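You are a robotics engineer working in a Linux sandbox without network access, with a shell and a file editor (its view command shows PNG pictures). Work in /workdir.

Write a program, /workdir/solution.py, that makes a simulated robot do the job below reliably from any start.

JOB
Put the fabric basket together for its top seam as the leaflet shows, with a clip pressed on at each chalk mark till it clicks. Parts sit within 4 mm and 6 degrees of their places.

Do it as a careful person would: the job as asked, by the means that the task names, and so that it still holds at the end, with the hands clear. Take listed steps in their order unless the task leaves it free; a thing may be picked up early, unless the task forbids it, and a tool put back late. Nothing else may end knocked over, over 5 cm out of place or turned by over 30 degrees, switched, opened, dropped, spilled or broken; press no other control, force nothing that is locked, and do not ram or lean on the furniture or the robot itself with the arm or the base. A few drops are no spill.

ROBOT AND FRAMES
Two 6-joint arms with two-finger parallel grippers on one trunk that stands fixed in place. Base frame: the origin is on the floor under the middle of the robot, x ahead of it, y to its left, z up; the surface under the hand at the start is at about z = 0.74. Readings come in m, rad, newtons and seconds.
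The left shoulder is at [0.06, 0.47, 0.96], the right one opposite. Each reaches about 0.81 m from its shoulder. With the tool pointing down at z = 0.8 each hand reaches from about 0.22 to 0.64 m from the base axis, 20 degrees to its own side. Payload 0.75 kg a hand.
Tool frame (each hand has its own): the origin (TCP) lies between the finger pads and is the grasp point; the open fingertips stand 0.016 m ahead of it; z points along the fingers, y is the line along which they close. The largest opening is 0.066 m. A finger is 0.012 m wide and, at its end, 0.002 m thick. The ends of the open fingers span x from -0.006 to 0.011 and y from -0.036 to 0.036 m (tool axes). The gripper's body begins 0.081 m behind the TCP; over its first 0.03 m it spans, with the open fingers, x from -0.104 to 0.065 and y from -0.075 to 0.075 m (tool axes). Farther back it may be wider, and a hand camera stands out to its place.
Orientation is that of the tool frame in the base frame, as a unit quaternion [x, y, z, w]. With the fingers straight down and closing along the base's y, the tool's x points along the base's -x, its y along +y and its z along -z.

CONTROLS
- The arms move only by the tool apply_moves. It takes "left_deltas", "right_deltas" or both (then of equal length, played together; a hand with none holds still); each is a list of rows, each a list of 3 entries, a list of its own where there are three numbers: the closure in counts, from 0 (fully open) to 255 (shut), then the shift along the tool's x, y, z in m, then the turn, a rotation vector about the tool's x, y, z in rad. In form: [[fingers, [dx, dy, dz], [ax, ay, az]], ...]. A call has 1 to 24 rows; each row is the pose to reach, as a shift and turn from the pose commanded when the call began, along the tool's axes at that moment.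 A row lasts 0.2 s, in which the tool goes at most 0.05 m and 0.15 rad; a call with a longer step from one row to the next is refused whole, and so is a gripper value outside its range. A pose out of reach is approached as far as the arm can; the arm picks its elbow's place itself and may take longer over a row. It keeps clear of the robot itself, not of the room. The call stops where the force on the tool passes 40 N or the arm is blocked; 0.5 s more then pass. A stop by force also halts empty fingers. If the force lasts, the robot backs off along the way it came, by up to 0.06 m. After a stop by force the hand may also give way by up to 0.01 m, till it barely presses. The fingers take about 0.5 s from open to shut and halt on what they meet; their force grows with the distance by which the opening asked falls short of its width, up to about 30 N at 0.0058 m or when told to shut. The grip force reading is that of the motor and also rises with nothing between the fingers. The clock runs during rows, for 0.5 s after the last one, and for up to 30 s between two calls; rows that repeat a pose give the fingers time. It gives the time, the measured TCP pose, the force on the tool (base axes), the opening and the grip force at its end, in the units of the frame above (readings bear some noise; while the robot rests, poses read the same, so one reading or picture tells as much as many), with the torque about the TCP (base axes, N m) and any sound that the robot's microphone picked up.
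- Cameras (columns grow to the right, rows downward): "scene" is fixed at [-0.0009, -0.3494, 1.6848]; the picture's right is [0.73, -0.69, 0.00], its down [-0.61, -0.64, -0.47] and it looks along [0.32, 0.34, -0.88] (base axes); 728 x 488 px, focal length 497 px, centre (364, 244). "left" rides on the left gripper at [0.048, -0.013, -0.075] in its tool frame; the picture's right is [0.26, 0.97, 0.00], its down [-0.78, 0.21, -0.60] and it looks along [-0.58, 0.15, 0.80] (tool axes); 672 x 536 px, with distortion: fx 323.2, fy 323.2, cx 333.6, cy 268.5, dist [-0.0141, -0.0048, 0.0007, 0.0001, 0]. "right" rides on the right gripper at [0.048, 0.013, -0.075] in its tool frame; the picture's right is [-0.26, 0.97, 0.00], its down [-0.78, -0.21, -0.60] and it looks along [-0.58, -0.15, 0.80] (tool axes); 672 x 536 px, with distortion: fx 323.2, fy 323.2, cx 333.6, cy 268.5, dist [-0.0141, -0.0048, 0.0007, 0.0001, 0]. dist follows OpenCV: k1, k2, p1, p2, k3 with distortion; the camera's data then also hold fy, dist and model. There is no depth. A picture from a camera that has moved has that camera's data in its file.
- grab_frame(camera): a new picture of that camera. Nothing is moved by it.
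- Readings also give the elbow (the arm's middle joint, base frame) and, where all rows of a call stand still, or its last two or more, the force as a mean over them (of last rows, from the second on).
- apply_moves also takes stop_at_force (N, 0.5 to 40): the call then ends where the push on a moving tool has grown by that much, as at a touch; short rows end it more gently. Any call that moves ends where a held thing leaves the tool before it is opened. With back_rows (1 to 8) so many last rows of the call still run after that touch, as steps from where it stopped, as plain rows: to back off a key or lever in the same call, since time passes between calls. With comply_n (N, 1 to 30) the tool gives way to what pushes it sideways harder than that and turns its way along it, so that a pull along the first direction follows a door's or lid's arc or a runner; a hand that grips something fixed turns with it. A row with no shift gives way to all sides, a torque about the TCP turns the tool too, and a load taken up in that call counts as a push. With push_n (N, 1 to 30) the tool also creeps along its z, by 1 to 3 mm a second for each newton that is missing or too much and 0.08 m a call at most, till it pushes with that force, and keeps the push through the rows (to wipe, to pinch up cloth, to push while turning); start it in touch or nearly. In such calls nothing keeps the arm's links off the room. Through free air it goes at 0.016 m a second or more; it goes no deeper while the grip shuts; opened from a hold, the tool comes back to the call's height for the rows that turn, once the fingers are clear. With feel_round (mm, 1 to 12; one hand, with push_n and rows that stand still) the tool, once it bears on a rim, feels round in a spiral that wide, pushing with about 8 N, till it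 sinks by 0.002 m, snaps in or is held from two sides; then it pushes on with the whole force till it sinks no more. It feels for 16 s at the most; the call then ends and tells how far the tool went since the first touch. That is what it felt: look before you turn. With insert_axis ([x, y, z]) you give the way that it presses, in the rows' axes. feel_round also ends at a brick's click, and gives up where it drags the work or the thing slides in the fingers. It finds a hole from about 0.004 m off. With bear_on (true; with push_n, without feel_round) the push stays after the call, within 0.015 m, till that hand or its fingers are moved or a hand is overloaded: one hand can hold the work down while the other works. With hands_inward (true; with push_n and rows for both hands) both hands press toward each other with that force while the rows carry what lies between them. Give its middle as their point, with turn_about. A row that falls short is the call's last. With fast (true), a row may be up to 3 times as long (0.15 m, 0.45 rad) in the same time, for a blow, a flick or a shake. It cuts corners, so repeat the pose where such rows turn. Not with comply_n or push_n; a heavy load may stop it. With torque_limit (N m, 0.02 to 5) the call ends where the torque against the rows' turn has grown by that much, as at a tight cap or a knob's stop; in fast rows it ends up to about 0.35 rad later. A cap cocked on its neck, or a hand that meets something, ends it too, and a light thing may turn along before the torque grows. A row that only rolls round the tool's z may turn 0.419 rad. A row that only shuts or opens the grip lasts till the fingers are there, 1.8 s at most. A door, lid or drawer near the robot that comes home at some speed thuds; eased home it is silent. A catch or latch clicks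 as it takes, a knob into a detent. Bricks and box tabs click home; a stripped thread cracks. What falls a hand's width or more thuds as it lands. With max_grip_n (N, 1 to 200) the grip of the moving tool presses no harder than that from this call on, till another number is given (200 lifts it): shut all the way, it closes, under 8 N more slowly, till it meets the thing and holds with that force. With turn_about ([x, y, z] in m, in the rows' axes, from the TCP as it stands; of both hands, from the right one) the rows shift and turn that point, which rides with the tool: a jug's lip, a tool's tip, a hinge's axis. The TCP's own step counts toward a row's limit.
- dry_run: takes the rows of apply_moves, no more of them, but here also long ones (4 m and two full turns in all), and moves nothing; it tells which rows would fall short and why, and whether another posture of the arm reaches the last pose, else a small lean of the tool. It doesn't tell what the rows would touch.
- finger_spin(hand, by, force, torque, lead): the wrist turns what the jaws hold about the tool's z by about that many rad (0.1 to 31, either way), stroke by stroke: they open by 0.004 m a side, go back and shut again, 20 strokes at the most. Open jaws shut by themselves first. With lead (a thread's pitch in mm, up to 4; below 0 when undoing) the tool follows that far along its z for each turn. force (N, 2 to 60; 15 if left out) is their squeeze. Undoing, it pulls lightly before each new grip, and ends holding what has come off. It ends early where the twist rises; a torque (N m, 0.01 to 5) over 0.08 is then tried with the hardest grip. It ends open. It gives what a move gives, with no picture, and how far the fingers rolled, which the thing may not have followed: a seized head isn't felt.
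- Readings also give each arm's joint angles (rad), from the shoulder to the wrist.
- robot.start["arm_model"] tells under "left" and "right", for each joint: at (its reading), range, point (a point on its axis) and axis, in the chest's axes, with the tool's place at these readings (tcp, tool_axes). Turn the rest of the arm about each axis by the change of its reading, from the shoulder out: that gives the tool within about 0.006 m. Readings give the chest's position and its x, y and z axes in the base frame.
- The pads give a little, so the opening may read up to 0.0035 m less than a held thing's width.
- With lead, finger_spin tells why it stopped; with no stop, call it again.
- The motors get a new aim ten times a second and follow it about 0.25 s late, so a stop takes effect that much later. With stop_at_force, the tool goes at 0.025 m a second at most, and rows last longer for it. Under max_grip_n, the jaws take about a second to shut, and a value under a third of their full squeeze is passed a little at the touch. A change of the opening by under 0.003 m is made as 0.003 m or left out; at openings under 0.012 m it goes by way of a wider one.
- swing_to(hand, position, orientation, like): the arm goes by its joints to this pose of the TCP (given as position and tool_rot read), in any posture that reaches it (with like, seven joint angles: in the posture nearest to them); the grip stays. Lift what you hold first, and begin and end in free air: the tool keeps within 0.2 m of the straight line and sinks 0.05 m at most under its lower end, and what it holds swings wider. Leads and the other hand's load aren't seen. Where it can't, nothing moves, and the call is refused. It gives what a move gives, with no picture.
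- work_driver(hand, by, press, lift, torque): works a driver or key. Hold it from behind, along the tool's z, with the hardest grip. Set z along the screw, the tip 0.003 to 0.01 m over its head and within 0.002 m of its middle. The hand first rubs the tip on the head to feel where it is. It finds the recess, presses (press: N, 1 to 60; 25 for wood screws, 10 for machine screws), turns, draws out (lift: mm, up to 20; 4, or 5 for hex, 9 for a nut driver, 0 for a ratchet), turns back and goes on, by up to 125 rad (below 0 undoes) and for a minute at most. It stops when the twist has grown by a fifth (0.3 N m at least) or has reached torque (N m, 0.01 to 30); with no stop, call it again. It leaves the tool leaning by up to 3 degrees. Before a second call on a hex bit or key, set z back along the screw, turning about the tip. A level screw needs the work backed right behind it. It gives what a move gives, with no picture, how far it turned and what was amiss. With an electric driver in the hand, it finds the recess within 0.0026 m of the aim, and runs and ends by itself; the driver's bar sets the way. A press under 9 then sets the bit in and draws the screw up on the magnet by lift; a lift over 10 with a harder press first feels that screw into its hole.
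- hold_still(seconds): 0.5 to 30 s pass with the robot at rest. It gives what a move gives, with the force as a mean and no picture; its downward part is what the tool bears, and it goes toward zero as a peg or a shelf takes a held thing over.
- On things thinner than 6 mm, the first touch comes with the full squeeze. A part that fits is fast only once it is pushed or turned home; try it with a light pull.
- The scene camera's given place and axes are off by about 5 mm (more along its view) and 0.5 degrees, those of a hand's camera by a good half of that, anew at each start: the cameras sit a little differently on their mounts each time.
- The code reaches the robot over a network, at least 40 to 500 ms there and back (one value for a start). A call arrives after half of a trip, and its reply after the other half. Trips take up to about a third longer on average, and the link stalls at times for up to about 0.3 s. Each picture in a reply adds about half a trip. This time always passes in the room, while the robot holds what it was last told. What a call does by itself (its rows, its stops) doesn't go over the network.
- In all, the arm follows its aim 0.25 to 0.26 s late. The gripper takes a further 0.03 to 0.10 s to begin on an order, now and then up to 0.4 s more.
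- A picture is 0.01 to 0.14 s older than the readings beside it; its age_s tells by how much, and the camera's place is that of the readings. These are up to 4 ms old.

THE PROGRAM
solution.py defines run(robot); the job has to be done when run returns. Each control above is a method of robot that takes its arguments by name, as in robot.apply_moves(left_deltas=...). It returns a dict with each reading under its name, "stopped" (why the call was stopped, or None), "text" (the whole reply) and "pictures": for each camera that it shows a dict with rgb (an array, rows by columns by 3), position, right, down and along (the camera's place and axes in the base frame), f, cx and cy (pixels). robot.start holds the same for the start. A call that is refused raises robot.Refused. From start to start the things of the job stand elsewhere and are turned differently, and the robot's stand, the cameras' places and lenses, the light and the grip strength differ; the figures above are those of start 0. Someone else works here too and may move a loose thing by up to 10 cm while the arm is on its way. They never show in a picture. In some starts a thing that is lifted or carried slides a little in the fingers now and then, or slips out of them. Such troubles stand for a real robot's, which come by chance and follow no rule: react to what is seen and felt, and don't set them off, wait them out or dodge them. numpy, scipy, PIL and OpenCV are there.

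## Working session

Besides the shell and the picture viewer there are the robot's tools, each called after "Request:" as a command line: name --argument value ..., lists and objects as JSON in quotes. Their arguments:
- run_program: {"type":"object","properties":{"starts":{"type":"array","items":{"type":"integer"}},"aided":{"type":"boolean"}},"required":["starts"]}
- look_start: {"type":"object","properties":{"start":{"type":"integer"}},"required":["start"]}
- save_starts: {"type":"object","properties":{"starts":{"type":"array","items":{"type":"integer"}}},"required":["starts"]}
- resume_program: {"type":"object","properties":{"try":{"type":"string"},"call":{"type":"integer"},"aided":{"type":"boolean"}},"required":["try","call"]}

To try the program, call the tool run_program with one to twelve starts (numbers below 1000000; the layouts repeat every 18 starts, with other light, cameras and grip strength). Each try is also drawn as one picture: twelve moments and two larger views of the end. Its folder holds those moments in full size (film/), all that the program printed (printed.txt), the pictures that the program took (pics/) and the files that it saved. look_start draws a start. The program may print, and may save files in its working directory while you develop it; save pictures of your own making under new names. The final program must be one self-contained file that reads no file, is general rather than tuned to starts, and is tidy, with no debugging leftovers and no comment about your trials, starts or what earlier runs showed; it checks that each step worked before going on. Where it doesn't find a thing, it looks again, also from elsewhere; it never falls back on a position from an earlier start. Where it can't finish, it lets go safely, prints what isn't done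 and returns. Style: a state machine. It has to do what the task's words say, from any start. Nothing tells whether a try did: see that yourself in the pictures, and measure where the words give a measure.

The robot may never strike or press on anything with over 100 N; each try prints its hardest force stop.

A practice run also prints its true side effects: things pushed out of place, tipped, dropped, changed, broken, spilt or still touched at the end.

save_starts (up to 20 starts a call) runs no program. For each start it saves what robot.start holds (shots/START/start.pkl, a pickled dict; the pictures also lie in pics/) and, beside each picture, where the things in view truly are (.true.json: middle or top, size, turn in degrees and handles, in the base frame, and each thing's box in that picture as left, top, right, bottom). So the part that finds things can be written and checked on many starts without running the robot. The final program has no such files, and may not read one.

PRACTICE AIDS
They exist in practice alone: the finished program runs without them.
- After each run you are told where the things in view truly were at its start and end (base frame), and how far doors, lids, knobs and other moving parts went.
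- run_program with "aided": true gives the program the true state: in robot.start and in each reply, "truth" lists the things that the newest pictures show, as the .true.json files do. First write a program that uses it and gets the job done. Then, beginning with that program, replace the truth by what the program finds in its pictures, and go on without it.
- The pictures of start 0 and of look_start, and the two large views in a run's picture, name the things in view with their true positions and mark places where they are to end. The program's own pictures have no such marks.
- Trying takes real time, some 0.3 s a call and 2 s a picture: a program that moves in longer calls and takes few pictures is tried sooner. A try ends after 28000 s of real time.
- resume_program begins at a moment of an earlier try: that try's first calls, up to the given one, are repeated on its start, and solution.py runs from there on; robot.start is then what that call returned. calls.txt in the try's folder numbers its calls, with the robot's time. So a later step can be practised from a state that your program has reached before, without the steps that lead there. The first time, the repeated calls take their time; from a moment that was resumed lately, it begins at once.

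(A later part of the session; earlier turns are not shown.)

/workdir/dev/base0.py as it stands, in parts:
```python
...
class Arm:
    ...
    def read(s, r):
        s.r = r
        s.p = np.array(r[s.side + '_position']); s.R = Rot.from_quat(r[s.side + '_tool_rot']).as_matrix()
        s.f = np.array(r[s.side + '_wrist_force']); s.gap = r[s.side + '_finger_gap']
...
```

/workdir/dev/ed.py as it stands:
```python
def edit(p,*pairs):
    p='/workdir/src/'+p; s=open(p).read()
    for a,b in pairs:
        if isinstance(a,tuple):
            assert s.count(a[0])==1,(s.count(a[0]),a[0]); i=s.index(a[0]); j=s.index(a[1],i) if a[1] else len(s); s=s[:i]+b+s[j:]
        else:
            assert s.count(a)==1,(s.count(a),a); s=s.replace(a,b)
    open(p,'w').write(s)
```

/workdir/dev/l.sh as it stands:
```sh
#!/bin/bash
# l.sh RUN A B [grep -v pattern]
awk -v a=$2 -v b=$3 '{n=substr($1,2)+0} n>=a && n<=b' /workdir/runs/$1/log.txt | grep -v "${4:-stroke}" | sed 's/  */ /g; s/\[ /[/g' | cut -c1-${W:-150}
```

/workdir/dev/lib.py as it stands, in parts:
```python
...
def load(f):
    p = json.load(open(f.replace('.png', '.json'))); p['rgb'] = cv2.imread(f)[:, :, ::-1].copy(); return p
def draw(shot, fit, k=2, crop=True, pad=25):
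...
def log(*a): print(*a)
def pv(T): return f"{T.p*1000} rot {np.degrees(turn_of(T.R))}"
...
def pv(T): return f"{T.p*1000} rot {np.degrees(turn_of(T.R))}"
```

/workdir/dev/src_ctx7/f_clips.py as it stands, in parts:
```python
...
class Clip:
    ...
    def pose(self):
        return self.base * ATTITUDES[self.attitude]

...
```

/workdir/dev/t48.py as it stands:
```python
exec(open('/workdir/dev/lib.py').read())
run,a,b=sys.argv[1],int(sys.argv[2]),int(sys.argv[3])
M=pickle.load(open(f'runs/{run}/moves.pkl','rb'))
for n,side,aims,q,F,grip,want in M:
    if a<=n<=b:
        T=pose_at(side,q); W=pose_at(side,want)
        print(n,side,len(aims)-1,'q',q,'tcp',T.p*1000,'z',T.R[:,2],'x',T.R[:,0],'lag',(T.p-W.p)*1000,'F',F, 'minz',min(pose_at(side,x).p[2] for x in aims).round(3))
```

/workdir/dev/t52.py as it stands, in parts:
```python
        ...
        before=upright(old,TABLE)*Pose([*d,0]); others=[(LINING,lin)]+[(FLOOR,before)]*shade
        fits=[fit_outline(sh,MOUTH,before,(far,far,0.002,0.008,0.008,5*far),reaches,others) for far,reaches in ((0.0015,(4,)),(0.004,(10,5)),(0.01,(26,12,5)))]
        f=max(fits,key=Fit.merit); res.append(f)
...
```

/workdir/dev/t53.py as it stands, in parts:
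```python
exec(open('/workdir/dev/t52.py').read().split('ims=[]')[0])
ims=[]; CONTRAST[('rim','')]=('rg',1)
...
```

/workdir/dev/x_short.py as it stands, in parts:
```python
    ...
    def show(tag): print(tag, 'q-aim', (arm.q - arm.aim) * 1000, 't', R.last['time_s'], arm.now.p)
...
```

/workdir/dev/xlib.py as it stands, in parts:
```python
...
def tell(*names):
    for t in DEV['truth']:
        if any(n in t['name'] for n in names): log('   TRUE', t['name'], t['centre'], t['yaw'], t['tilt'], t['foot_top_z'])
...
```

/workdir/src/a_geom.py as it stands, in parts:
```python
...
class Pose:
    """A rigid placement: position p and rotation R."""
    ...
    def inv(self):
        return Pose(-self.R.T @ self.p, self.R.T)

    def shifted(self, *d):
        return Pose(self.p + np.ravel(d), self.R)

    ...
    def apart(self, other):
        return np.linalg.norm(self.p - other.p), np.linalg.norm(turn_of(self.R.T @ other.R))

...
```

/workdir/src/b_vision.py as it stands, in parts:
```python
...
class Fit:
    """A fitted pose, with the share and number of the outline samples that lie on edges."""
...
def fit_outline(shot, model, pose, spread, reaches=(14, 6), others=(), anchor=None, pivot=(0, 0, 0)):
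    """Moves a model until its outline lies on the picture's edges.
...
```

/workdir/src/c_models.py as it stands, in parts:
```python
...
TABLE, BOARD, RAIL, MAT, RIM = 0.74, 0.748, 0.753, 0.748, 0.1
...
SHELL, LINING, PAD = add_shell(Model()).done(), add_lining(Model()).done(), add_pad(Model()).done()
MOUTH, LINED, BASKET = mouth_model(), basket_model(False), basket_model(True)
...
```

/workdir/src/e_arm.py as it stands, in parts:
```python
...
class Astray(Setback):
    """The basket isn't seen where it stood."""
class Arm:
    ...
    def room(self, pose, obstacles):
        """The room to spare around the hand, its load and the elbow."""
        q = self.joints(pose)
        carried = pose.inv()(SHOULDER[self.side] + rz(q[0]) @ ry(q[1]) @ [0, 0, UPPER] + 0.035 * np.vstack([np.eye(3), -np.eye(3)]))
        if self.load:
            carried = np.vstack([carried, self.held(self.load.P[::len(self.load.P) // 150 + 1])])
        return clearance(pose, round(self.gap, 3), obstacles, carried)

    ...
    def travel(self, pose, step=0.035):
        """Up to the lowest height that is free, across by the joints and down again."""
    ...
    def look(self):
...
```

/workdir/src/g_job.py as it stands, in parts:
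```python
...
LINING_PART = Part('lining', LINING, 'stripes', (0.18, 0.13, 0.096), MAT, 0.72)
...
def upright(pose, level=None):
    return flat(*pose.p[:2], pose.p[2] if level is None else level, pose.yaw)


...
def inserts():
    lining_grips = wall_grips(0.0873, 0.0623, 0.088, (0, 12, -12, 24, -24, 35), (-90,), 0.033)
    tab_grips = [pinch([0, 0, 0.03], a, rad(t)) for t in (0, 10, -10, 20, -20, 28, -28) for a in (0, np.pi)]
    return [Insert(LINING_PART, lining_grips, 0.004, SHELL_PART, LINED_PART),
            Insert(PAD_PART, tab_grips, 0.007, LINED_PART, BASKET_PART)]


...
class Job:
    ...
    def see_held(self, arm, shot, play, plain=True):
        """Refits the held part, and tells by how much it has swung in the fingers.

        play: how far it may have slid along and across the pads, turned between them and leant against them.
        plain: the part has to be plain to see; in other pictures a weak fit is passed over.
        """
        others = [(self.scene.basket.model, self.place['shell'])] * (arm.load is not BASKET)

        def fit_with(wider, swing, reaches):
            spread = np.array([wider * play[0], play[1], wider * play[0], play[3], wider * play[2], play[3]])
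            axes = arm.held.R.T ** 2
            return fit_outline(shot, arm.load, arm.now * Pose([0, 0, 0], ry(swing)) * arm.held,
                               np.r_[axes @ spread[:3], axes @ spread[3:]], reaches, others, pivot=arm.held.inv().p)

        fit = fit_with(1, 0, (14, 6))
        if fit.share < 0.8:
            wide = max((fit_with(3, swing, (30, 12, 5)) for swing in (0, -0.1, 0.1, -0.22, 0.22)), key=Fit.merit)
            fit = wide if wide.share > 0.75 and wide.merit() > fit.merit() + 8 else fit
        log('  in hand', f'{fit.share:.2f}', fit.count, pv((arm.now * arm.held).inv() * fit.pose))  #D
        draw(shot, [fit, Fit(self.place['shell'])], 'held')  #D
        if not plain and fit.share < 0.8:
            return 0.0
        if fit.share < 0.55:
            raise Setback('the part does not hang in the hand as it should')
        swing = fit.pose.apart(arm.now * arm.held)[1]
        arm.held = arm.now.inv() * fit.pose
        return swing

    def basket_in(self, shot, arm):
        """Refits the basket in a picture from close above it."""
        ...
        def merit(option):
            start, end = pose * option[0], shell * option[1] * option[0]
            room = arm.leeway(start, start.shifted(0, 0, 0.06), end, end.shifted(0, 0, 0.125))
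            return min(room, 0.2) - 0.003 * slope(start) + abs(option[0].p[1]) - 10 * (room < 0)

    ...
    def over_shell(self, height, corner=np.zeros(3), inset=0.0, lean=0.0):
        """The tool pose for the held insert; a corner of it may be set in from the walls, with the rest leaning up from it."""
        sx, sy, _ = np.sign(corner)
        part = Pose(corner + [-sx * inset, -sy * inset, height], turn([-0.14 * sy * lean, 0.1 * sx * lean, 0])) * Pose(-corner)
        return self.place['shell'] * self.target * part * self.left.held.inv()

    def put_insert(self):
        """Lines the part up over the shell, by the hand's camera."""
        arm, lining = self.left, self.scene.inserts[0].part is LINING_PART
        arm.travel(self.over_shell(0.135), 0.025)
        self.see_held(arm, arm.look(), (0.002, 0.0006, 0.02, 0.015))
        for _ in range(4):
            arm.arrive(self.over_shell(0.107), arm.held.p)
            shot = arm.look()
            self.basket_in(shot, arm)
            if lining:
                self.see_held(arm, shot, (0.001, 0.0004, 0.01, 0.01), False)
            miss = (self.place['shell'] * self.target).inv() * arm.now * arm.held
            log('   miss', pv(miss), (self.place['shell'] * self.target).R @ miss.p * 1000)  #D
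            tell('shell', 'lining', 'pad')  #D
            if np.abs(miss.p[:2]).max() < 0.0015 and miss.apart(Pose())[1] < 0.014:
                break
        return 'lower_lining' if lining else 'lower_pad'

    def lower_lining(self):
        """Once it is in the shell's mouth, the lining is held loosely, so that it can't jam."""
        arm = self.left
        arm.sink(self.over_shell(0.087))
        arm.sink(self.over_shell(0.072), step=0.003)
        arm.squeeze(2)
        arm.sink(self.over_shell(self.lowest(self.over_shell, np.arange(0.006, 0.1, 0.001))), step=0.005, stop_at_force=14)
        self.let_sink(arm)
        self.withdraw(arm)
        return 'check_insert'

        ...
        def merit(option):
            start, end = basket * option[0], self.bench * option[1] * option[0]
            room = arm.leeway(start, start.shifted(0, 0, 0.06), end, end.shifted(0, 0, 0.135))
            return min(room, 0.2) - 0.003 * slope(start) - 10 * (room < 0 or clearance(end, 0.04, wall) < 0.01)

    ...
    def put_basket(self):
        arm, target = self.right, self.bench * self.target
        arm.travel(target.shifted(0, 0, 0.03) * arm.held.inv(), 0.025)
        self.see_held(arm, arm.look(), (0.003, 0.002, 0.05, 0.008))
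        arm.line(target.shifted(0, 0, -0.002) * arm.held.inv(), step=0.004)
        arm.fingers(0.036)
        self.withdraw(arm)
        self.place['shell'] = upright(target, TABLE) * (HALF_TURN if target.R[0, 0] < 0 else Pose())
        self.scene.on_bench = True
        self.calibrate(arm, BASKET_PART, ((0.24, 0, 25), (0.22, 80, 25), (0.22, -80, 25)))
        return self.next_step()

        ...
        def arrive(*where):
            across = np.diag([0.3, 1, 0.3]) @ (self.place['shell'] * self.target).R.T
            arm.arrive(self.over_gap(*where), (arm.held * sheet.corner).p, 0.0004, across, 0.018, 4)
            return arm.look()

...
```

```bash
cd /workdir && python3 - <<'EOF'
exec(open('dev/ed.py').read())
edit('g_job.py',(("    def put_insert(self):","    def lower_lining(self):"),'''    def see_mouth(self, shot):
        """Refits the shell under the held lining, starting from places at which more of its rim would show."""
        before, lining = upright(self.place['shell'], TABLE), [(LINING, self.left.now * self.left.held)]
        outward = np.sign(before.inv()(shot.camera.p)) * [1, 1, 0]
        fit = max((fit_outline(shot, MOUTH, before * Pose(far * outward), (0.008, 0.008, 0.002, 0.008, 0.008, 0.03), reaches, lining, before)
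                   for far, reaches in ((0, (5,)), (0.004, (12, 5)), (0.008, (30, 12, 5)))), key=Fit.merit)
        log('  mouth', f'{fit.share:.2f}', fit.count, pv(before.inv() * fit.pose))  #D
        draw(shot, [fit], 'basket')  #D
        if fit.share < 0.75 or fit.count < 30:
            raise Astray('the shell is not where it was')
        self.place['shell'] = fit.pose

    def put_insert(self):
        """Lines the part up over the shell, by the hand's camera."""
        arm, lining = self.left, self.scene.inserts[0].part is LINING_PART
        aside = (self.place['shell'] * self.target).R @ (np.sign((arm.held.inv() * arm.mount).p) * [-0.012, -0.012, 0])
        arm.travel(self.over_shell(0.125).shifted(aside * lining), 0.025)
        shot = arm.look()
        self.see_held(arm, shot, (0.002, 0.0006, 0.02, 0.015))
        if lining:
            self.see_mouth(shot)
        for _ in range(4):
            arm.arrive(self.over_shell(0.109), arm.held.p)
            shot = arm.look()
            if lining:
                self.see_held(arm, shot, (0.001, 0.0004, 0.01, 0.01), False)
                self.see_mouth(shot)
            else:
                self.basket_in(shot, arm)
            miss = (self.place['shell'] * self.target).inv() * arm.now * arm.held
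            log('   miss', pv(miss), (self.place['shell'] * self.target).R @ miss.p * 1000)  #D
            tell('shell', 'lining', 'pad')  #D
            if np.abs(miss.p[:2]).max() < 0.0015 and miss.apart(Pose())[1] < 0.014:
                break
        return 'lower_lining' if lining else 'lower_pad'

'''),
("self.see_held(arm, arm.look(), (0.003, 0.002, 0.05, 0.008))","self.see_held(arm, arm.look(), (0.003, 0.002, 0.05, 0.008), False)"))
s=open('dev/t52.py').read()
s=s.replace("fits=[fit_outline(sh,MOUTH,before,(far,far,0.002,0.008,0.008,5*far),reaches,others) for far,reaches in ((0.0015,(4,)),(0.004,(10,5)),(0.01,(26,12,5)))]",
"ow=np.sign(before.inv()(sh.camera.p))*[1,1,0]; fits=[fit_outline(sh,MOUTH,before*Pose(far*ow),(0.008,0.008,0.002,0.008,0.008,0.03),reaches,others,before) for far,reaches in ((0,(5,)),(0.004,(12,5)),(0.008,(30,12,5)))]")
open('dev/t52.py','w').write(s)
EOF
python3 dev/t52.py | awk 'NR<10 || NR>16'; dev/l.sh 030_start6 28 80 'TRUE base\|stroke' | cut -c1-110
```

```text
00 36 1.00  62 [1.2 0.6] spread [0.  0.  0.1 0.1 0. ] true [1. 0.]
00 38 1.00  68 [ 4.  -0.9] spread [0. 0. 0. 0. 0.] true [ 4. -1.]
00 40 0.92  61 [ 0.3 -1.3] spread [0.  0.  0.  0.  8.8] true [ 0. -2.]
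00 42 1.00  68 [ 4.3 -0.8] spread [0. 0. 0. 0. 0.] true [ 4. -2.]
00 50 0.98  60 [0.2 0.6] spread [0.  0.  0.  0.  8.6] true [-1.  0.]
00 52 1.00  66 [ 2.9 -0.8] spread [0. 0. 0. 0. 0.] true [ 3. -1.]
00 60 1.00  60 [0.9 1.8] spread [0.  0.  0.  0.1 0. ] true [1. 2.]
00 64 1.00  68 [ 4.7 -0.7] spread [0. 0. 0. 0. 0.] true [ 5. -1.]
00 68 1.00  61 [ 0.4 -0.1] spread [0. 0. 0. 0. 0.] true [1. 0.]
013 38 0.32  23 [-0.3  1.5] spread [0.  2.6 4.  3.4 3.8] true None
013 50 0.00   0 [-26.2   9.1] spread [0.  3.5 6.8 9.1 4.7] true [-26.  11.]
013 54 0.92  71 [ 0.6 -0.7] spread [0. 0. 0. 0. 0.] true [ 0. -1.]
013 58 0.94  66 [-1.5  0.2] spread [0.  0.2 0.  0.1 0. ] true [-2.  0.]
013 62 1.00  78 [1.7 0.5] spread [0. 0. 0. 0. 0.] true [2. 0.]
017 39 0.95  62 [-0.1 -0.9] spread [0.  0.  0.  0.  0.3] true [-1.  0.]
04 40 0.98  57 [0.  1.7] spread [0.  0.  0.  0.  7.7] true [-1.  2.]
04 43 1.00  68 [3.2 1.1] spread [0. 0. 0. 0. 0.] true [4. 2.]
04 45 0.97  61 [0.4 0.4] spread [0. 0. 0. 0. 0.] true [0. 1.]
06 39 0.98  60 [0.9 0.7] spread [0.  0.  0.  0.1 0. ] true [0. 1.]
06 43 1.00  67 [ 3.2 -1. ] spread [0. 0. 0. 0. 0.] true [3. 2.]
06 47 0.97  66 [ 1.1 -2.6] spread [0. 0. 0. 0. 0.] true [0. 1.]
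06 50 1.00  64 [0.8 0.8] spread [0. 0. 0. 0. 0.] true [0. 4.]
06 60 0.77  23 [-1.1  3.7] spread [ 0.  19.6  0.1 19.6  8.1] true [ 9. -1.]
06 62 0.71  40 [-0.7  2.1] spread [ 0.  11.4  0.9 19.5  1. ] true [ 8. -1.]
06 65 0.85  40 [-1.4  3.8] spread [ 0.  30.3 19.5 29.9  1.1] true [ 9. -1.]
06 67 0.64  49 [ -3.1 -25. ] spread [ 0.   7.9 27.9  0.  28.1] true [ 9. -1.]
09 39 0.98  54 [-1.1  0.3] spread [0.  0.  0.  0.1 0. ] true None
09 50 1.00  58 [ 8.3 -2.1] spread [0. 0. 0. 0. 0.] true [ 9. -2.]
09 54 1.00  61 [ 6.9 -3.6] spread [0. 0. 0. 0. 0.] true None
09 64 1.00  58 [ 8.2 -1.9] spread [0. 0. 0. 0. 0.] true [ 8. -2.]
09 67 1.00  57 [-1.1 -0. ] spread [0. 0. 0. 0. 0.] true [-2. -1.]
[29] before 0.93 154 [0.51 0.24 0.99] rot [0.39 -0.35 0.04]
[33] grasp [-54.3 -62.3 88. ] rot [0. 180. 0.] [-0.4 1.15 0.03] rot [-0.1 -0.01 -0.2 ] 0.0019
[34] STATE put_insert t=75
[36] in hand 0.80 66 [-0.15 -2.08 0.3 ] rot [-1.03 -0.38 -0.02]
[39] basket 0.81 79 [-1.7 -2.36 -0.28] rot [0.11 -0.41 -0.1 ]
[39] in hand 0.85 62 [-0.65 -0.26 -2.81] rot [-0.06 4.28 0.04]
[39] miss [-2.41 -2.73 105.32] rot [0.08 3.64 0.28] [-2.52 1.69 105.34]
[39] TRUE basket shell [0.507, 0.08, 0.79] -90.0 0 [0.74, 0.84]
[39] TRUE striped lining [0.507, 0.081, 0.896] -90.0 1 [0.846, 0.945]
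[43] basket 0.98 58 [-1.55 2.44 0.16] rot [-0.09 0.12 0.1 ]
[43] in hand 0.82 60 [-0.03 0.03 -0.07] rot [0.06 0.03 0.02]
[43] miss [0.49 3.14 106.53] rot [-0.15 0.55 -0.18] [2.97 -0.28 106.54]
[43] TRUE basket shell [0.507, 0.08, 0.79] -90.0 0 [0.74, 0.84]
[43] TRUE striped lining [0.51, 0.082, 0.896] -90.0 3 [0.842, 0.95]
[47] basket 0.97 58 [1.4 0.03 -0.31] rot [-0.06 0.1 0.09]
[47] in hand 0.81 58 [-0.04 0.03 0.01] rot [0.04 0.02 0.01]
[47] miss [2.22 0.88 108.63] rot [0.15 -0.01 0.11] [0.75 -2.04 108.63]
[47] TRUE basket shell [0.507, 0.08, 0.79] -90.0 0 [0.74, 0.84]
[47] TRUE striped lining [0.507, 0.081, 0.899] -90.0 4 [0.843, 0.954]
[50] basket 0.98 54 [-1.12 -0.07 0.05] rot [-0.05 0.16 0.06]
[50] in hand 0.82 59 [-0.04 -0. -0.06] rot [0.01 0. 0.02]
[50] miss [-1.27 0.5 106.85] rot [0.1 -0.03 0.09] [0.42 1.57 106.85]
[50] TRUE basket shell [0.507, 0.08, 0.79] -90.0 0 [0.74, 0.84]
[50] TRUE striped lining [0.507, 0.084, 0.896] -90.0 4 [0.841, 0.951]
[50] STATE lower_lining t=108
[51] sink [0.02 0.18 -0.32] [-1.74 4.72 -5.1 ] [0.9 -0.5 2.1]
[52] sink [0.17 0.41 1.67] [-4.22 1.62 -3.35] [1.4 -0.8 4.5]
[54] sink [3.24 -1.33 7.9 ] [-14.69 -10.52 -2.21] [1.5 0.1 8.6]
[54] SETBACK in lower_lining: it does not go in
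[54] STATE recover t=118
[55] STATE put_insert t=120
[57] in hand 0.66 48 [1.12 -0.26 0.06] rot [-0.42 -0.13 0.5 ]
[60] basket 0.68 67 [4.01 -4.82 0.11] rot [-0.1 -0.23 -0.43]
[60] in hand 0.60 43 [1.55 0.58 0.86] rot [0.13 -0.6 0.27]
[60] miss [4.19 -5.02 106.54] rot [-0.03 -0.23 0.39] [-5.26 -4.55 106.51]
[60] TRUE basket shell [0.496, 0.085, 0.842] -91.0 8 [0.78, 0.904]
[60] TRUE striped lining [0.505, 0.084, 0.916] -90.0 6 [0.858, 0.973]
[62] basket 0.65 64 [3.68 -5.31 -0.02] rot [0.02 -0.36 -0.59]
[62] in hand 0.42 30 [-0.06 -0.32 -0.26] rot [0.05 0.17 -0.4 ]
[62] miss [4.23 -5.12 107.41] rot [0.37 -0.15 0.41] [-5.19 -4.79 107.38]
[62] TRUE basket shell [0.502, 0.088, 0.844] -91.0 8 [0.781, 0.906]
[62] TRUE striped lining [0.51, 0.087, 0.917] -91.0 5 [0.861, 0.974]
[65] basket 0.87 52 [4.99 2.34 0.13] rot [-0.05 -0.13 -0.13]
[65] in hand 0.61 44 [1.34 0.91 0.85] rot [0.22 -0.53 0.38]
[65] miss [5.32 3.27 107.31] rot [-0.17 0.35 0.24] [3.04 -5.64 107.3 ]
[65] TRUE basket shell [0.507, 0.092, 0.843] -92.0 9 [0.78, 0.906]
[65] TRUE striped lining [0.516, 0.091, 0.917] -91.0 6 [0.86, 0.974]
[67] basket 0.85 64 [4.61 -8.45 -0.22] rot [-0.03 -0.52 -0.64]
[67] in hand 0.61 44 [1.3 0.77 0.96] rot [0.19 -0.55 0.32]
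[67] miss [4.12 -8.83 107.45] rot [-0.21 -0.3 0.59] [-9.07 -4.77 107.41]
[67] TRUE basket shell [0.504, 0.097, 0.843] -92.0 9 [0.78, 0.906]
[67] TRUE striped lining [0.513, 0.096, 0.917] -92.0 6 [0.86, 0.974]
[67] STATE lower_lining t=141
[68] sink [0.88 0.27 1.38] [-1.7 -1.81 -6.06] [0.8 -1.2 1.4]
[69] sink [1.01 0.14 0.9 ] [1.6 0.69 -4.49] [0.5 -1.2 0.8]
[71] sink [1.64 -1.63 2.32] [-2.98 0.07 -0.75] [1.2 -0.7 3.3]
[76] STATE check_insert t=160
[78] locate shell 0 0.94 300 [511.13 89.49 740.26] yaw 86.2 lean [0.11 -0.2 ]
[78] check 0.97 83 [-0.58 0.4 -0.93] rot [0.08 0.26 -0.09]
[78] STATE take_insert t=163
[80] locate pad 0 0.99 156 [408.87 314.17 750.44] yaw -88.6 lean [-0.9 -0.22]
```

```bash
cd /workdir && R=runs/030_start6; python3 dev/mont.py $R/d0036_held.jpg $R/d0039_held.jpg -c 2 -s 1.0 --crop 380,60,1008,520
```

```text
(no output)
```

View /workdir/v/a.png

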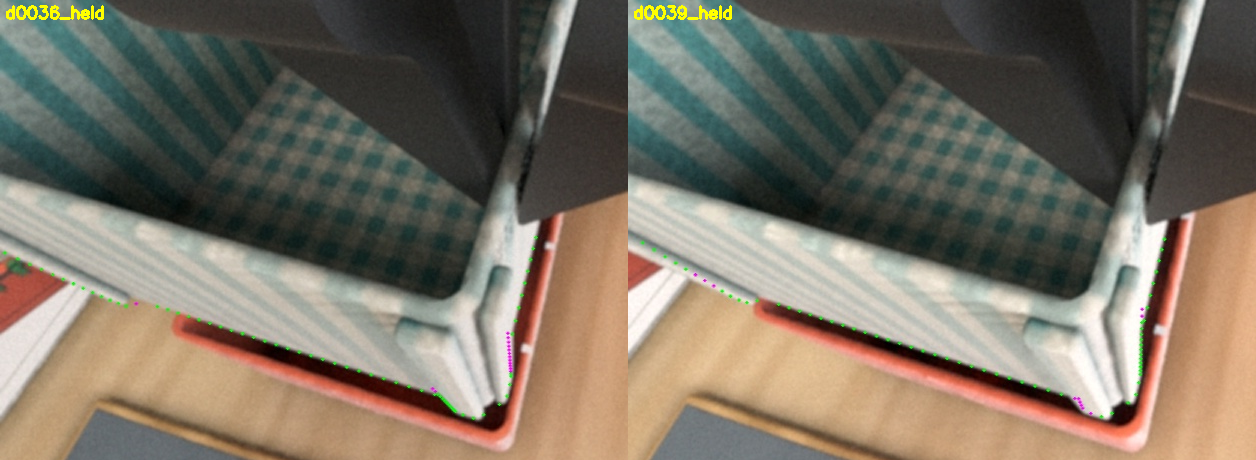

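```bash
cd /workdir && dev/l.sh 030_start13 21 51 'stroke\|TRUE base\|TRUE str' | cut -c1-100 | head -20; for r in 6 13 4 17; do echo == $r; grep "STATE\|SETBACK" runs/030_start$r/log.txt | awk '/take_sheet/{f=1} /take_clip/&&f{exit} f' | sed 's/STATE //; s/ t=.*//; s/: .*//' | tr '\n' ' '; echo; done
```

```text
[22] locate lining 0 0.97 174 [563.63 416.31 748.09] yaw 10.3 lean [0.09 0.21]
[24] locate lining 1 0.87 156 [562.99 415.71 748.33] yaw 10.0 lean [0.21 0.07]
[27] before 0.84 147 [0.17 0.75 -0.4 ] rot [-0.12 0.14 0.27]
[31] grasp [-54.3 -62.3 88. ] rot [0. 180. 0.] [0.95 -0.89 -1.72] rot [0.28 0.2 -0.11] 0.0022
[32] STATE put_insert t=68
[34] in hand 0.80 57 [-26.73 0.15 -8.7 ] rot [0.01 16.29 0.46]
[38] basket 0.20 20 [-0.86 -3.79 0.09] rot [0.05 -0.02 0.51]
[38] SETBACK in put_insert: the basket is not where it was
[38] STATE recover t=82
[39] STATE find_basket t=84
[42] locate shell 0 0.98 103 [286.62 -6.18 737.19] yaw 101.7 lean [-0.35 -0.18]
[44] locate shell 1 0.99 200 [286.16 -5.84 737.99] yaw 101.6 lean [-0.47 0.3 ]
[45] STATE put_insert t=101
[47] in hand 0.91 71 [15.26 -0.14 -3.45] rot [-0.01 -5.4 -0.3 ]
[50] basket 0.91 40 [-14.07 -23.28 0.68] rot [-0.01 0. -1.11]
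[50] in hand 0.90 70 [-1.58 0.65 -1.11] rot [0.36 0.7 -0.07]
[50] miss [-15.33 -23.47 103.08] rot [0.14 0.9 0.97] [-25.88 10.81 103.08]
[50] TRUE basket shell [0.303, -0.02, 0.79] -80.0 0 [0.74, 0.84]
== 6
[131] take_sheet [141] put_sheet [152] lower_sheet [161] check_sheet [162] take_sheet [171] put_sheet [182] lower_sheet [191] check_sheet [192] take_sheet [200] put_sheet [215] lower_sheet [224] check_sheet [225] take_sheet [236] put_sheet [246] lower_sheet [255] check_sheet [256] take_sheet [266] put_sheet [274] lower_sheet [276] SETBACK in lower_sheet [276] recover [277] put_sheet [284] lower_sheet [291] check_sheet [294] take_sheet [303] put_sheet [314] lower_sheet [321] check_sheet 
== 13
[124] take_sheet [134] put_sheet [144] lower_sheet [153] check_sheet [154] take_sheet [162] put_sheet [174] lower_sheet [183] check_sheet [184] take_sheet [193] put_sheet [208] lower_sheet [217] check_sheet [218] take_sheet [226] put_sheet [238] lower_sheet [247] check_sheet [248] take_sheet [257] put_sheet [269] lower_sheet [271] SETBACK in lower_sheet [271] recover [272] put_sheet [281] lower_sheet [282] SETBACK in lower_sheet [282] recover [283] put_sheet [295] lower_sheet [302] check_sheet [304] take_sheet [313] put_sheet [325] lower_sheet [332] check_sheet 
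== 4
[110] take_sheet [121] put_sheet [132] lower_sheet [141] check_sheet [142] take_sheet [150] put_sheet [162] lower_sheet [171] check_sheet [172] take_sheet [181] put_sheet [188] lower_sheet [197] check_sheet [198] take_sheet [208] put_sheet [219] lower_sheet [228] check_sheet [229] take_sheet [237] put_sheet [246] lower_sheet [253] check_sheet [255] take_sheet [263] put_sheet [274] lower_sheet [281] check_sheet 
== 17
[105] take_sheet [114] put_sheet [122] lower_sheet [131] check_sheet [132] take_sheet [139] put_sheet [150] lower_sheet [159] check_sheet [160] take_sheet [169] put_sheet [180] lower_sheet [189] check_sheet [190] take_sheet [200] put_sheet [208] lower_sheet [217] check_sheet [218] take_sheet [226] put_sheet [236] lower_sheet [243] check_sheet [245] take_sheet [252] put_sheet [258] lower_sheet [259] SETBACK in lower_sheet [259] recover [260] put_sheet [270] lower_sheet [272] SETBACK in lower_sheet [272] recover [273] put_sheet [288] lower_sheet [292] SETBACK in lower_sheet [292] recover [293] find_basket [295] put_sheet [297] SETBACK in put_sheet [297] recover [298] put_sheet [300] SETBACK in put_sheet [300] recover [301] put_sheet [303] SETBACK in put_sheet [303] recover [304] find_basket [306] put_sheet [308] SETBACK in put_sheet [308] recover [309] put_sheet [318] lower_sheet [321] SETBACK in lower_sheet [321] recover [322] put_sheet [339] lower_sheet [346] check_sheet 
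```

```bash
cd /workdir && R=runs/030_start13; ls $R/pics | head -30 | tr '\n' ' '; sed -n 28,36p $R/calls.txt | cut -c1-200; python3 dev/t48.py 030_start13 31 34 | cut -c1-200; python3 dev/mont.py $R/d0021_shell.jpg $R/d0027_before.jpg $R/d0034_held.jpg $R/d0047_held.jpg -c 2 -s 0.45 2>&1 | tail -1; ls $R | grep "d00[0-4].*jpg" | tr '\n' ' '
```

```text
000_left.json 000_left.png 000_right.json 000_right.png 000_scene.json 000_scene.png 004_right.json 004_right.png 006_right.json 006_right.png 009_right.json 009_right.png 012_right.json 012_right.png 015_right.json 015_right.png 019_left.json 019_left.png 021_left.json 021_left.png 024_left.json 024_left.png 026_left.json 026_left.png 029_left.json 029_left.png 031_left.json 031_left.png 035_left.json 035_left.png 28 60.2 s apply_moves
29 62.6 s apply_moves
30 65.0 s apply_moves
31 66.5 s apply_moves
32 68.1 s apply_moves
33 73.0 s apply_moves
34 73.4 s grab_frame
35 76.7 s apply_moves
36 79.1 s apply_moves
31 left 2 q [-0.26  0.58  1.49 -0.02  1.1  -0.43] tcp [514.5 343.6 835.4] z [-0.03 -0.01 -1.  ] x [-0.98 -0.18  0.03] lag [ 0.77  1.09 -1.74] F [-1.3 -1.   3.3] minz 0.833
32 left 4 q [-0.26  0.53  1.46 -0.02  1.18 -0.43] tcp [512.6 343.6 864. ] z [-0.04 -0.01 -1.  ] x [-0.98 -0.18  0.04] lag [-1.03  1.24 -3.13] F [ 0.7 -1.1 -5.1] minz 0.833
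33 left 20 q [-0.8   0.46  1.23 -0.01  1.47  0.91] tcp [394.3 125.1 964.4] z [-0.02  0.01 -1.  ] x [0.13 0.99 0.01] lag [2.7  4.68 2.22] F [-1.7  2.2 -1. ] minz 0.877

d0003_rack.jpg d0005_rack.jpg d0007_rack.jpg d0009_rack.jpg d0011_rack.jpg d0014_shell.jpg d0016_shell.jpg d0018_shell.jpg d0020_shell.jpg d0022_lining.jpg d0024_lining.jpg d0027_before.jpg d0034_held.jpg d0038_basket.jpg d0042_shell.jpg d0044_shell.jpg d0047_held.jpg 
```

```bash
cd /workdir && R=runs/030_start13; python3 dev/mont.py $R/d0020_shell.jpg $R/d0027_before.jpg $R/d0034_held.jpg $R/d0047_held.jpg -c 2 -s 0.45; dev/l.sh 030_start13 19 21; dev/l.sh 030_start13 50 50
```

```text
[20] locate shell 0 0.94 225 [454.39 58.21 740.62] yaw 82.3 lean [-0.17 -0.27]
[20] learn [453.83 58.83 740.4 ] yaw 82.5 lean [-0.13 -0.17] [0. 0.16 -0.11 1.59 -1.68 -0.73]
[20] STATE take_insert t=46
[50] basket 0.91 40 [-14.07 -23.28 0.68] rot [-0.01 0. -1.11]
[50] in hand 0.90 70 [-1.58 0.65 -1.11] rot [0.36 0.7 -0.07]
[50] miss [-15.33 -23.47 103.08] rot [0.14 0.9 0.97] [-25.88 10.81 103.08]
[50] TRUE basket shell [0.303, -0.02, 0.79] -80.0 0 [0.74, 0.84]
[50] TRUE striped lining [0.277, -0.009, 0.888] -79.0 0 [0.84, 0.936]
[50] TRUE base pad [0.373, 0.385, 0.765] -96.0 0 [0.748, 0.782]
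```

View /workdir/v/a.png

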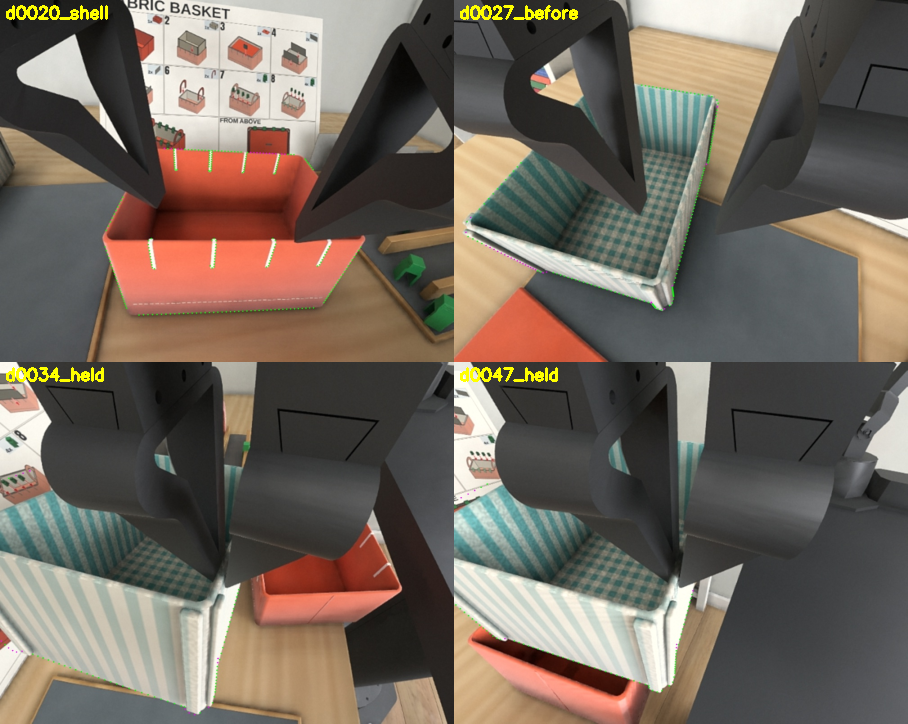

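```bash
cd /workdir && python3 - <<'EOF'
exec(open('dev/ed.py').read())
edit('e_arm.py',('''"""The room to spare around the hand, its load and the elbow."""''','''"""The room to spare around the hand, the elbow and the load, which may droop."""'''),
("""            carried = np.vstack([carried, self.held(self.load.P[::len(self.load.P) // 150 + 1])])
""","""            load = self.held(self.load.P[::len(self.load.P) // 150 + 1])
            carried = np.vstack([carried, load - 0.2 * np.outer(np.linalg.norm(load, axis=1), pose.R[2])])
"""))
edit('g_job.py',("""        if fit.share < 0.8:
            wide""","""        if fit.share < 0.72:
            wide"""),("wide.merit() > fit.merit() + 8","wide.merit() > fit.merit() + 12"),("if not plain and fit.share < 0.8:","if not plain and fit.share < 0.75:"))
EOF
dev/l.sh 030_start6 259 294 'stroke\|TRUE' | cut -c1-100; dev/l.sh 030_start13 251 304 'stroke\|TRUE' | cut -c1-100
```

```text
[259] rack 0.96 185 [-0.55 0.17 0.97] rot [0.04 0.17 -0.16]
[259] sheet 0.78 97 [0.43 -0.09 1.11] rot [-0.71 0. 0.03]
[265] grasp [16. 0. 98.44] rot [180. -0. 0.] [0.02 0.82 0.64] rot [0.14 -0.05 0.03] 0.0011
[266] lifted [-1.03 1.22 -5.22] [1.4 0.2 -3.3]
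[266] STATE put_sheet t=602
[268] basket 0.95 168 [0.48 1.7 -0.38] rot [-0.2 -0.21 -0.04]
[268] in hand 1.00 52 [0.04 -0.43 0.3 ] rot [-0.28 -0.21 0.08]
[272] in hand 1.00 54 [0.1 -0.12 -0.03] rot [-0.09 -0.17 0.08]
[272] gap 0.80 174 [0.75 0.25 0. ]
[274] gap 0.81 117 [0. 0. 0.]
[274] miss [2.74 0.26 -2.39]
[274] STATE lower_sheet t=617
[275] sink [-0.74 1.16 -0.03] [-1.51 -3.9 -4.36] [1.9 -0.5 2.7]
[276] sink [0.25 4.71 6.13] [-7.54 -16.81 1.74] [-0.4 3.2 10.7]
[276] SETBACK in lower_sheet: it does not go in
[276] STATE recover t=624
[277] STATE put_sheet t=625
[279] basket 0.87 220 [0.22 -0.88 0.05] rot [-0.3 -0.24 0.13]
[279] in hand 0.88 42 [-5.79 -0.36 1.85] rot [-0.21 2.21 0.2 ]
[281] in hand 1.00 45 [-1.05 -0.13 0.63] rot [-0.02 1. 0.18]
[281] gap 0.80 219 [0.25 0. 0. ]
[284] gap 0.79 119 [-0.25 0.25 0. ]
[284] miss [2.27 0.31 -2.03]
[284] STATE lower_sheet t=636
[285] sink [-0.54 1.11 -1.07] [-0.46 -1.18 0.69] [0.6 -0.1 2.1]
[286] sink [1.24 1.16 1.89] [1.89 -9.21 -1.17] [1.2 -1.1 7.1]
[287] gap 0.84 105 [0.5 -0.25 0. ]
[287] in hand 0.76 25 [1.14 0.21 -0.35] rot [0.12 -0.3 0.03]
[287] miss [-2.3 1.98 18.07]
[288] sink [0.92 1.9 2.03] [4.88 -9.72 2.41] [1.6 -0.1 9.6]
[291] STATE check_sheet t=652
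[294] basket 0.88 151 [-0.52 0.64 0.59] rot [-0.08 -0.11 0.02]
[294] check 0.78 77 [0.66 -0.22 1.97] rot [-0.71 -1.05 -0.01]
[294] STATE take_sheet t=659
[251] rack 0.95 184 [0.31 -0.41 0.21] rot [-0.07 0.04 -0.17]
[251] sheet 0.80 100 [0.68 0.12 1.09] rot [-0.5 0.05 -0.03]
[256] grasp [16. 0. 98.44] rot [180. -0. 0.] [-0.22 0.26 0.6 ] rot [0.17 -0.06 0.23] 0.0014
[257] lifted [-1.52 -0.24 -1.44] [-0.7 -0.4 -5. ]
[257] STATE put_sheet t=552
[259] basket 0.85 260 [-0.07 -1.06 0.24] rot [-0.13 -0.18 -0.8 ]
[259] in hand 1.00 66 [0.76 -0.35 0.49] rot [-0.23 -0.28 0.1 ]
[264] in hand 1.00 67 [0.06 -0.08 0.11] rot [-0.05 -0.08 0.06]
[264] gap 0.81 216 [0.25 -0.25 0. ]
[269] gap 0.81 125 [0. 0.25 0. ]
[269] miss [4.8 0.29 -2.98]
[269] STATE lower_sheet t=574
[270] sink [-0.57 1.04 -0.17] [0.78 1.85 -2.29] [-0.6 0.4 2.5]
[271] sink [1.04 5.22 6.3 ] [-2.52 -10. 4.55] [2.5 0.9 8.5]
[271] SETBACK in lower_sheet: it does not go in
[271] STATE recover t=581
[272] STATE put_sheet t=582
[274] basket 0.81 237 [-0.05 -0.16 0.4 ] rot [-0.11 -0.14 -0.01]
[274] in hand 0.85 50 [-6. -0.38 2.04] rot [-0.23 2.39 0.23]
[276] in hand 0.96 53 [-0.79 0.02 0.14] rot [0.03 0.74 0.1 ]
[276] gap 0.79 219 [0. 0. 0.]
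[281] gap 0.82 123 [0. -0.25 0. ]
[281] miss [4.12 0.26 -3.1 ]
[281] STATE lower_sheet t=597
[282] sink [1.55 -1.02 7.33] [2.46 -18.11 -0.22] [5.6 -0.8 14.6]
[282] SETBACK in lower_sheet: it does not go in
[282] STATE recover t=600
[283] STATE put_sheet t=602
[285] basket 0.87 251 [-0.12 -0.06 0.39] rot [-0.12 -0.17 0.12]
[285] in hand 1.00 52 [-0.24 -0.01 -0.19] rot [0.03 0.41 0.06]
[290] in hand 1.00 51 [-0.03 0.04 -0.22] rot [0.05 0.12 0.04]
[290] gap 0.79 220 [0. 0. 0.]
[295] gap 0.80 122 [0. -0.25 0. ]
[295] miss [3.82 -0.15 -0.52]
[295] STATE lower_sheet t=623
[296] sink [-0.26 0.98 1.05] [1.76 -1.58 -3.82] [2.2 0. 3.6]
[297] sink [0.57 1.2 4.06] [-0.27 -4.68 -0.73] [2.8 -1.1 3.6]
[298] gap 0.82 102 [0.5 0.5 0. ]
[298] in hand 0.85 33 [-1.41 -0.13 0.57] rot [-0.09 0.71 0.1 ]
[298] miss [-0.76 1.6 15.87]
[299] sink [0.84 1.6 2.7 ] [2.21 -1.86 3.75] [2. -0.7 2.5]
[302] STATE check_sheet t=638
[304] basket 0.86 150 [-0.85 -0.03 1.18] rot [-0.16 -0.08 -0.05]
[304] check 0.80 79 [0.69 -0.19 2.56] rot [-0.82 -0.48 -0.05]
[304] STATE take_sheet t=644
```

```bash
cd /workdir && for r in 6 13 4 17; do echo == $r; awk '/STATE lower_sheet/{f=1; printf "%s ", $1} /STATE (check_sheet|recover)/{if(f)print ""; f=0} f&&/sink|miss|gap|in hand/{$1=""; gsub(/\[ */,"["); if($2=="sink"){split($0,a,"]"); printf "|%s]%s] ", substr(a[1],7), a[3]} else if($2=="miss") printf "|%s", $0; else if ($2=="gap") printf "|g%s %s", $5,$6}' runs/030_start$r/log.txt | sed 's/  */ /g' | cut -c1-220; done
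```

```text
== 6
[152] 
[182] 
[215] 
[246] 
[274] 
[284] 
[314] 
== 13
[144] 
[174] 
[208] 
[238] 
[269] 
[281] 
[295] 
[325] 
== 4
[132] 
[162] 
[188] 
[219] 
[246] 
[274] 
== 17
[122] 
[150] 
[180] 
[208] 
[236] 
[258] 
[270] 
[288] 
[318] 
[339] 
```

```bash
cd /workdir && R=runs/030_start13; python3 dev/mont.py $R/d0269_over.jpg $R/d0298_over.jpg runs/030_start6/d0274_over.jpg runs/030_start6/d0287_over.jpg -c 2 -s 0.9 --crop 200,60,850,520
```

```text
(no output)
```

View /workdir/v/a.png

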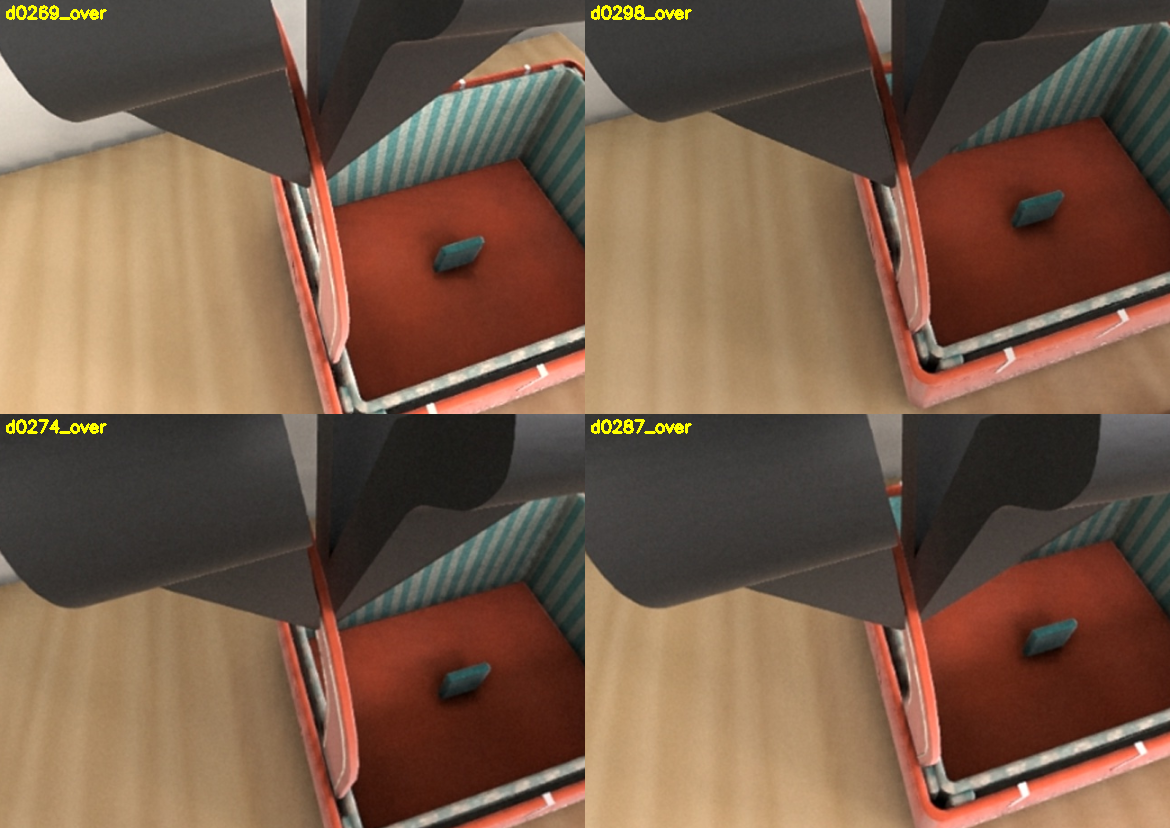

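```bash
cd /workdir && cat > dev/t54.py <<'EOF'
import re,sys,glob
def nums(s): return [float(x) for x in re.findall(r'-?\d+\.\d*',s)]
for R in sorted(sum((glob.glob('/workdir/runs/'+a) for a in sys.argv[1:]),[])):
    L=open(R+'/log.txt').read().splitlines(); k=0; out=None; last=''
    for l in L:
        if 'STATE check_sheet' in l or 'STATE recover' in l:
            if out: print(R[-11:].split('/')[-1].replace('start',''),'LLSSHH'[min(k,5)],out,'ok' if 'check' in l else 'FAIL')
            out=None; k+='check' in l
        if 'STATE lower_sheet' in l: out=l.split()[0]+f' m{nums(last)[1]:.1f} '
        if out is None:
            if 'miss' in l: last=l
            continue
        v=nums(l)
        if 'sink' in l and 'SETB' not in l: out+=f'|{v[0]:.1f} {v[1]:.1f} {v[2]:.1f} r{v[5]:.0f} F{v[8]:.0f} '
        if ' miss [' in l: out+=f'|m {v[0]:.1f} {v[1]:.1f} '
        if 'gap' in l and 'SETB' not in l: out+=f'|g{v[2]:.1f} '
        if 'in hand' in l: out+=f'|h{v[0]:.2f} {v[5]:.1f} '
EOF
python3 dev/t54.py '030_*'
```

```text
030_13 L [144] m0.4 |1.0 0.2 -0.4 r-2 F2 |0.3 0.4 0.4 r2 F3 |g0.0 |h0.97 0.0 |m -0.1 0.6 |1.0 -1.1 0.9 r-1 F2  ok
030_13 L [174] m0.5 |1.0 0.6 -0.3 r8 F2 |0.5 -0.8 1.4 r1 F3 |g0.2 |h1.00 -0.1 |m -0.5 -0.4 |-0.2 0.3 0.4 r0 F3  ok
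030_13 S [208] m-0.4 |0.2 -0.3 0.9 r-1 F3 |0.2 -1.0 0.4 r-1 F3 |g0.5 |h0.83 0.1 |m 0.1 0.9 |-0.2 1.2 -0.3 r4 F2  ok
030_13 S [238] m0.1 |0.6 0.4 -0.0 r3 F3 |0.1 -4.0 0.2 r-2 F3 |g-0.5 |h1.00 1.5 |m 1.0 -0.6 |-0.2 -0.3 -1.9 r-4 F3  ok
030_13 H [269] m0.3 |-0.6 1.0 -0.2 r-2 F2 |1.0 5.2 6.3 r5 F8  FAIL
030_13 H [281] m0.3 |1.6 -1.0 7.3 r-0 F15  FAIL
030_13 H [295] m-0.1 |-0.3 1.0 1.1 r-4 F4 |0.6 1.2 4.1 r-1 F4 |g0.5 |h0.85 0.7 |m -0.8 1.6 |0.8 1.6 2.7 r4 F2  ok
030_13 H [325] m-0.6 |0.0 0.2 -0.6 r1 F3 |0.6 -0.9 -0.0 r2 F4 |g0.0 |h0.90 0.1 |m 0.6 0.2 |-0.0 0.5 -0.2 r2 F2  ok
030_17 L [122] m0.1 |-0.3 0.0 0.3 r-4 F3 |1.1 0.4 0.5 r3 F2 |g0.2 |h0.95 -0.0 |m -0.0 0.9 |0.9 0.1 0.6 r-0 F3  ok
030_17 L [150] m-0.4 |0.5 0.7 -0.3 r6 F3 |0.7 -0.6 0.1 r-2 F3 |g0.2 |h0.97 -0.1 |m -0.3 -0.1 |0.6 -0.1 0.5 r-1 F2  ok
030_17 S [180] m-0.2 |0.5 -0.1 -1.1 r-3 F3 |0.6 -1.3 0.5 r-5 F4 |g0.2 |h0.87 0.1 |m 0.4 1.0 |0.6 1.2 -0.7 r-1 F2  ok
030_17 S [208] m-0.0 |-0.1 0.1 -0.1 r-0 F3 |0.5 -1.8 0.7 r-6 F4 |g0.0 |h0.96 -0.4 |m -0.4 0.8 |-0.2 0.8 0.1 r-2 F3  ok
030_17 H [236] m-0.2 |0.8 0.6 0.4 r-1 F3 |0.4 -0.3 1.3 r1 F3 |g0.2 |h0.80 0.3 |m 0.1 0.7 |-0.3 1.7 0.7 r2 F3  ok
030_17 H [258] m-0.0 |2.4 -1.6 4.6 r-0 F14  FAIL
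030_17 H [270] m0.2 |0.4 0.6 -0.1 r0 F3 |1.2 3.6 3.0 r9 F9  FAIL
030_17 H [288] m0.3 |0.2 0.3 -0.5 r-0 F5 |1.8 3.5 1.5 r8 F9 |g0.2 |h0.64 0.3 |m -5.7 2.7  FAIL
030_17 H [318] m-0.3 |-0.2 0.6 0.5 r-2 F3 |0.5 1.8 2.3 r3 F6 |g-0.0 |h0.93 4.5  FAIL
030_17 H [339] m0.5 |0.3 0.4 -0.2 r1 F3 |-0.2 -0.9 0.2 r3 F4 |g0.5 |h1.00 -0.1 |m -0.7 0.0 |0.6 0.4 1.7 r-2 F8  ok
030_4 L [132] m0.3 |-0.2 -0.0 0.1 r1 F2 |0.5 0.4 -0.5 r2 F2 |g0.5 |h1.00 -0.2 |m -0.8 1.0 |-0.5 0.1 -0.2 r2 F3  ok
030_4 L [162] m-0.3 |0.3 0.4 0.3 r-1 F2 |0.7 0.6 0.4 r-0 F2 |g-0.8 |h0.97 -0.1 |m -0.9 0.5 |0.8 0.2 0.6 r-0 F3  ok
030_4 S [188] m-0.1 |0.2 0.1 -0.1 r-2 F2 |0.5 -0.9 0.5 r3 F3 |g0.5 |h0.79 0.1 |m 0.0 1.1 |-0.4 0.9 -0.4 r3 F2  ok
030_4 S [219] m0.0 |0.7 1.1 -0.3 r4 F3 |0.7 -1.7 0.6 r-5 F5 |g-0.5 |h1.00 -0.2 |m 0.1 0.5 |0.1 0.9 0.4 r-2 F3  ok
030_4 H [246] m0.1 |-0.0 -0.5 0.3 r-6 F4 |0.6 -0.7 2.2 r-5 F4 |g0.2 |h0.77 -0.3 |m -0.1 1.2 |-0.3 0.5 -0.0 r-4 F3  ok
030_4 H [274] m0.4 |0.2 0.4 -0.1 r2 F3 |0.8 -0.6 0.5 r0 F4 |g0.0 |h0.77 -0.1 |m 0.2 0.9 |-0.1 0.8 -0.2 r1 F3  ok
030_6 L [152] m-0.0 |0.4 -0.1 0.5 r-1 F3 |-0.3 0.5 1.1 r3 F3 |g1.8 |h1.00 -0.1 |m -0.8 2.8 |0.2 0.8 1.3 r-0 F2  ok
030_6 L [182] m0.4 |-0.2 0.6 0.9 r-1 F2 |-1.0 0.7 0.7 r-2 F2 |g0.0 |h1.00 0.1 |m -2.3 0.8 |-0.5 0.5 1.0 r3 F3  ok
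030_6 S [215] m0.0 |0.2 0.0 0.1 r0 F3 |0.5 -0.8 0.5 r1 F2 |g0.5 |h0.96 0.1 |m 0.3 1.0 |0.3 0.7 -0.2 r-0 F3  ok
030_6 S [246] m0.2 |-0.4 0.3 -0.6 r-1 F3 |0.5 -0.3 -0.4 r-0 F4 |g1.2 |h0.91 -0.0 |m -1.8 0.8 |0.2 0.9 -0.0 r3 F3  ok
030_6 H [274] m0.3 |-0.7 1.2 -0.0 r-4 F3 |0.2 4.7 6.1 r2 F11  FAIL
030_6 H [284] m0.3 |-0.5 1.1 -1.1 r1 F2 |1.2 1.2 1.9 r-1 F7 |g-0.2 |h0.76 -0.3 |m -2.3 2.0 |0.9 1.9 2.0 r2 F10  ok
030_6 H [314] m-0.2 |-0.0 0.6 0.5 r4 F4 |0.7 -0.7 0.2 r-2 F4 |g-0.2 |h0.88 -0.1 |m 0.7 -0.1 |-1.1 -0.1 0.3 r2 F4  ok
```

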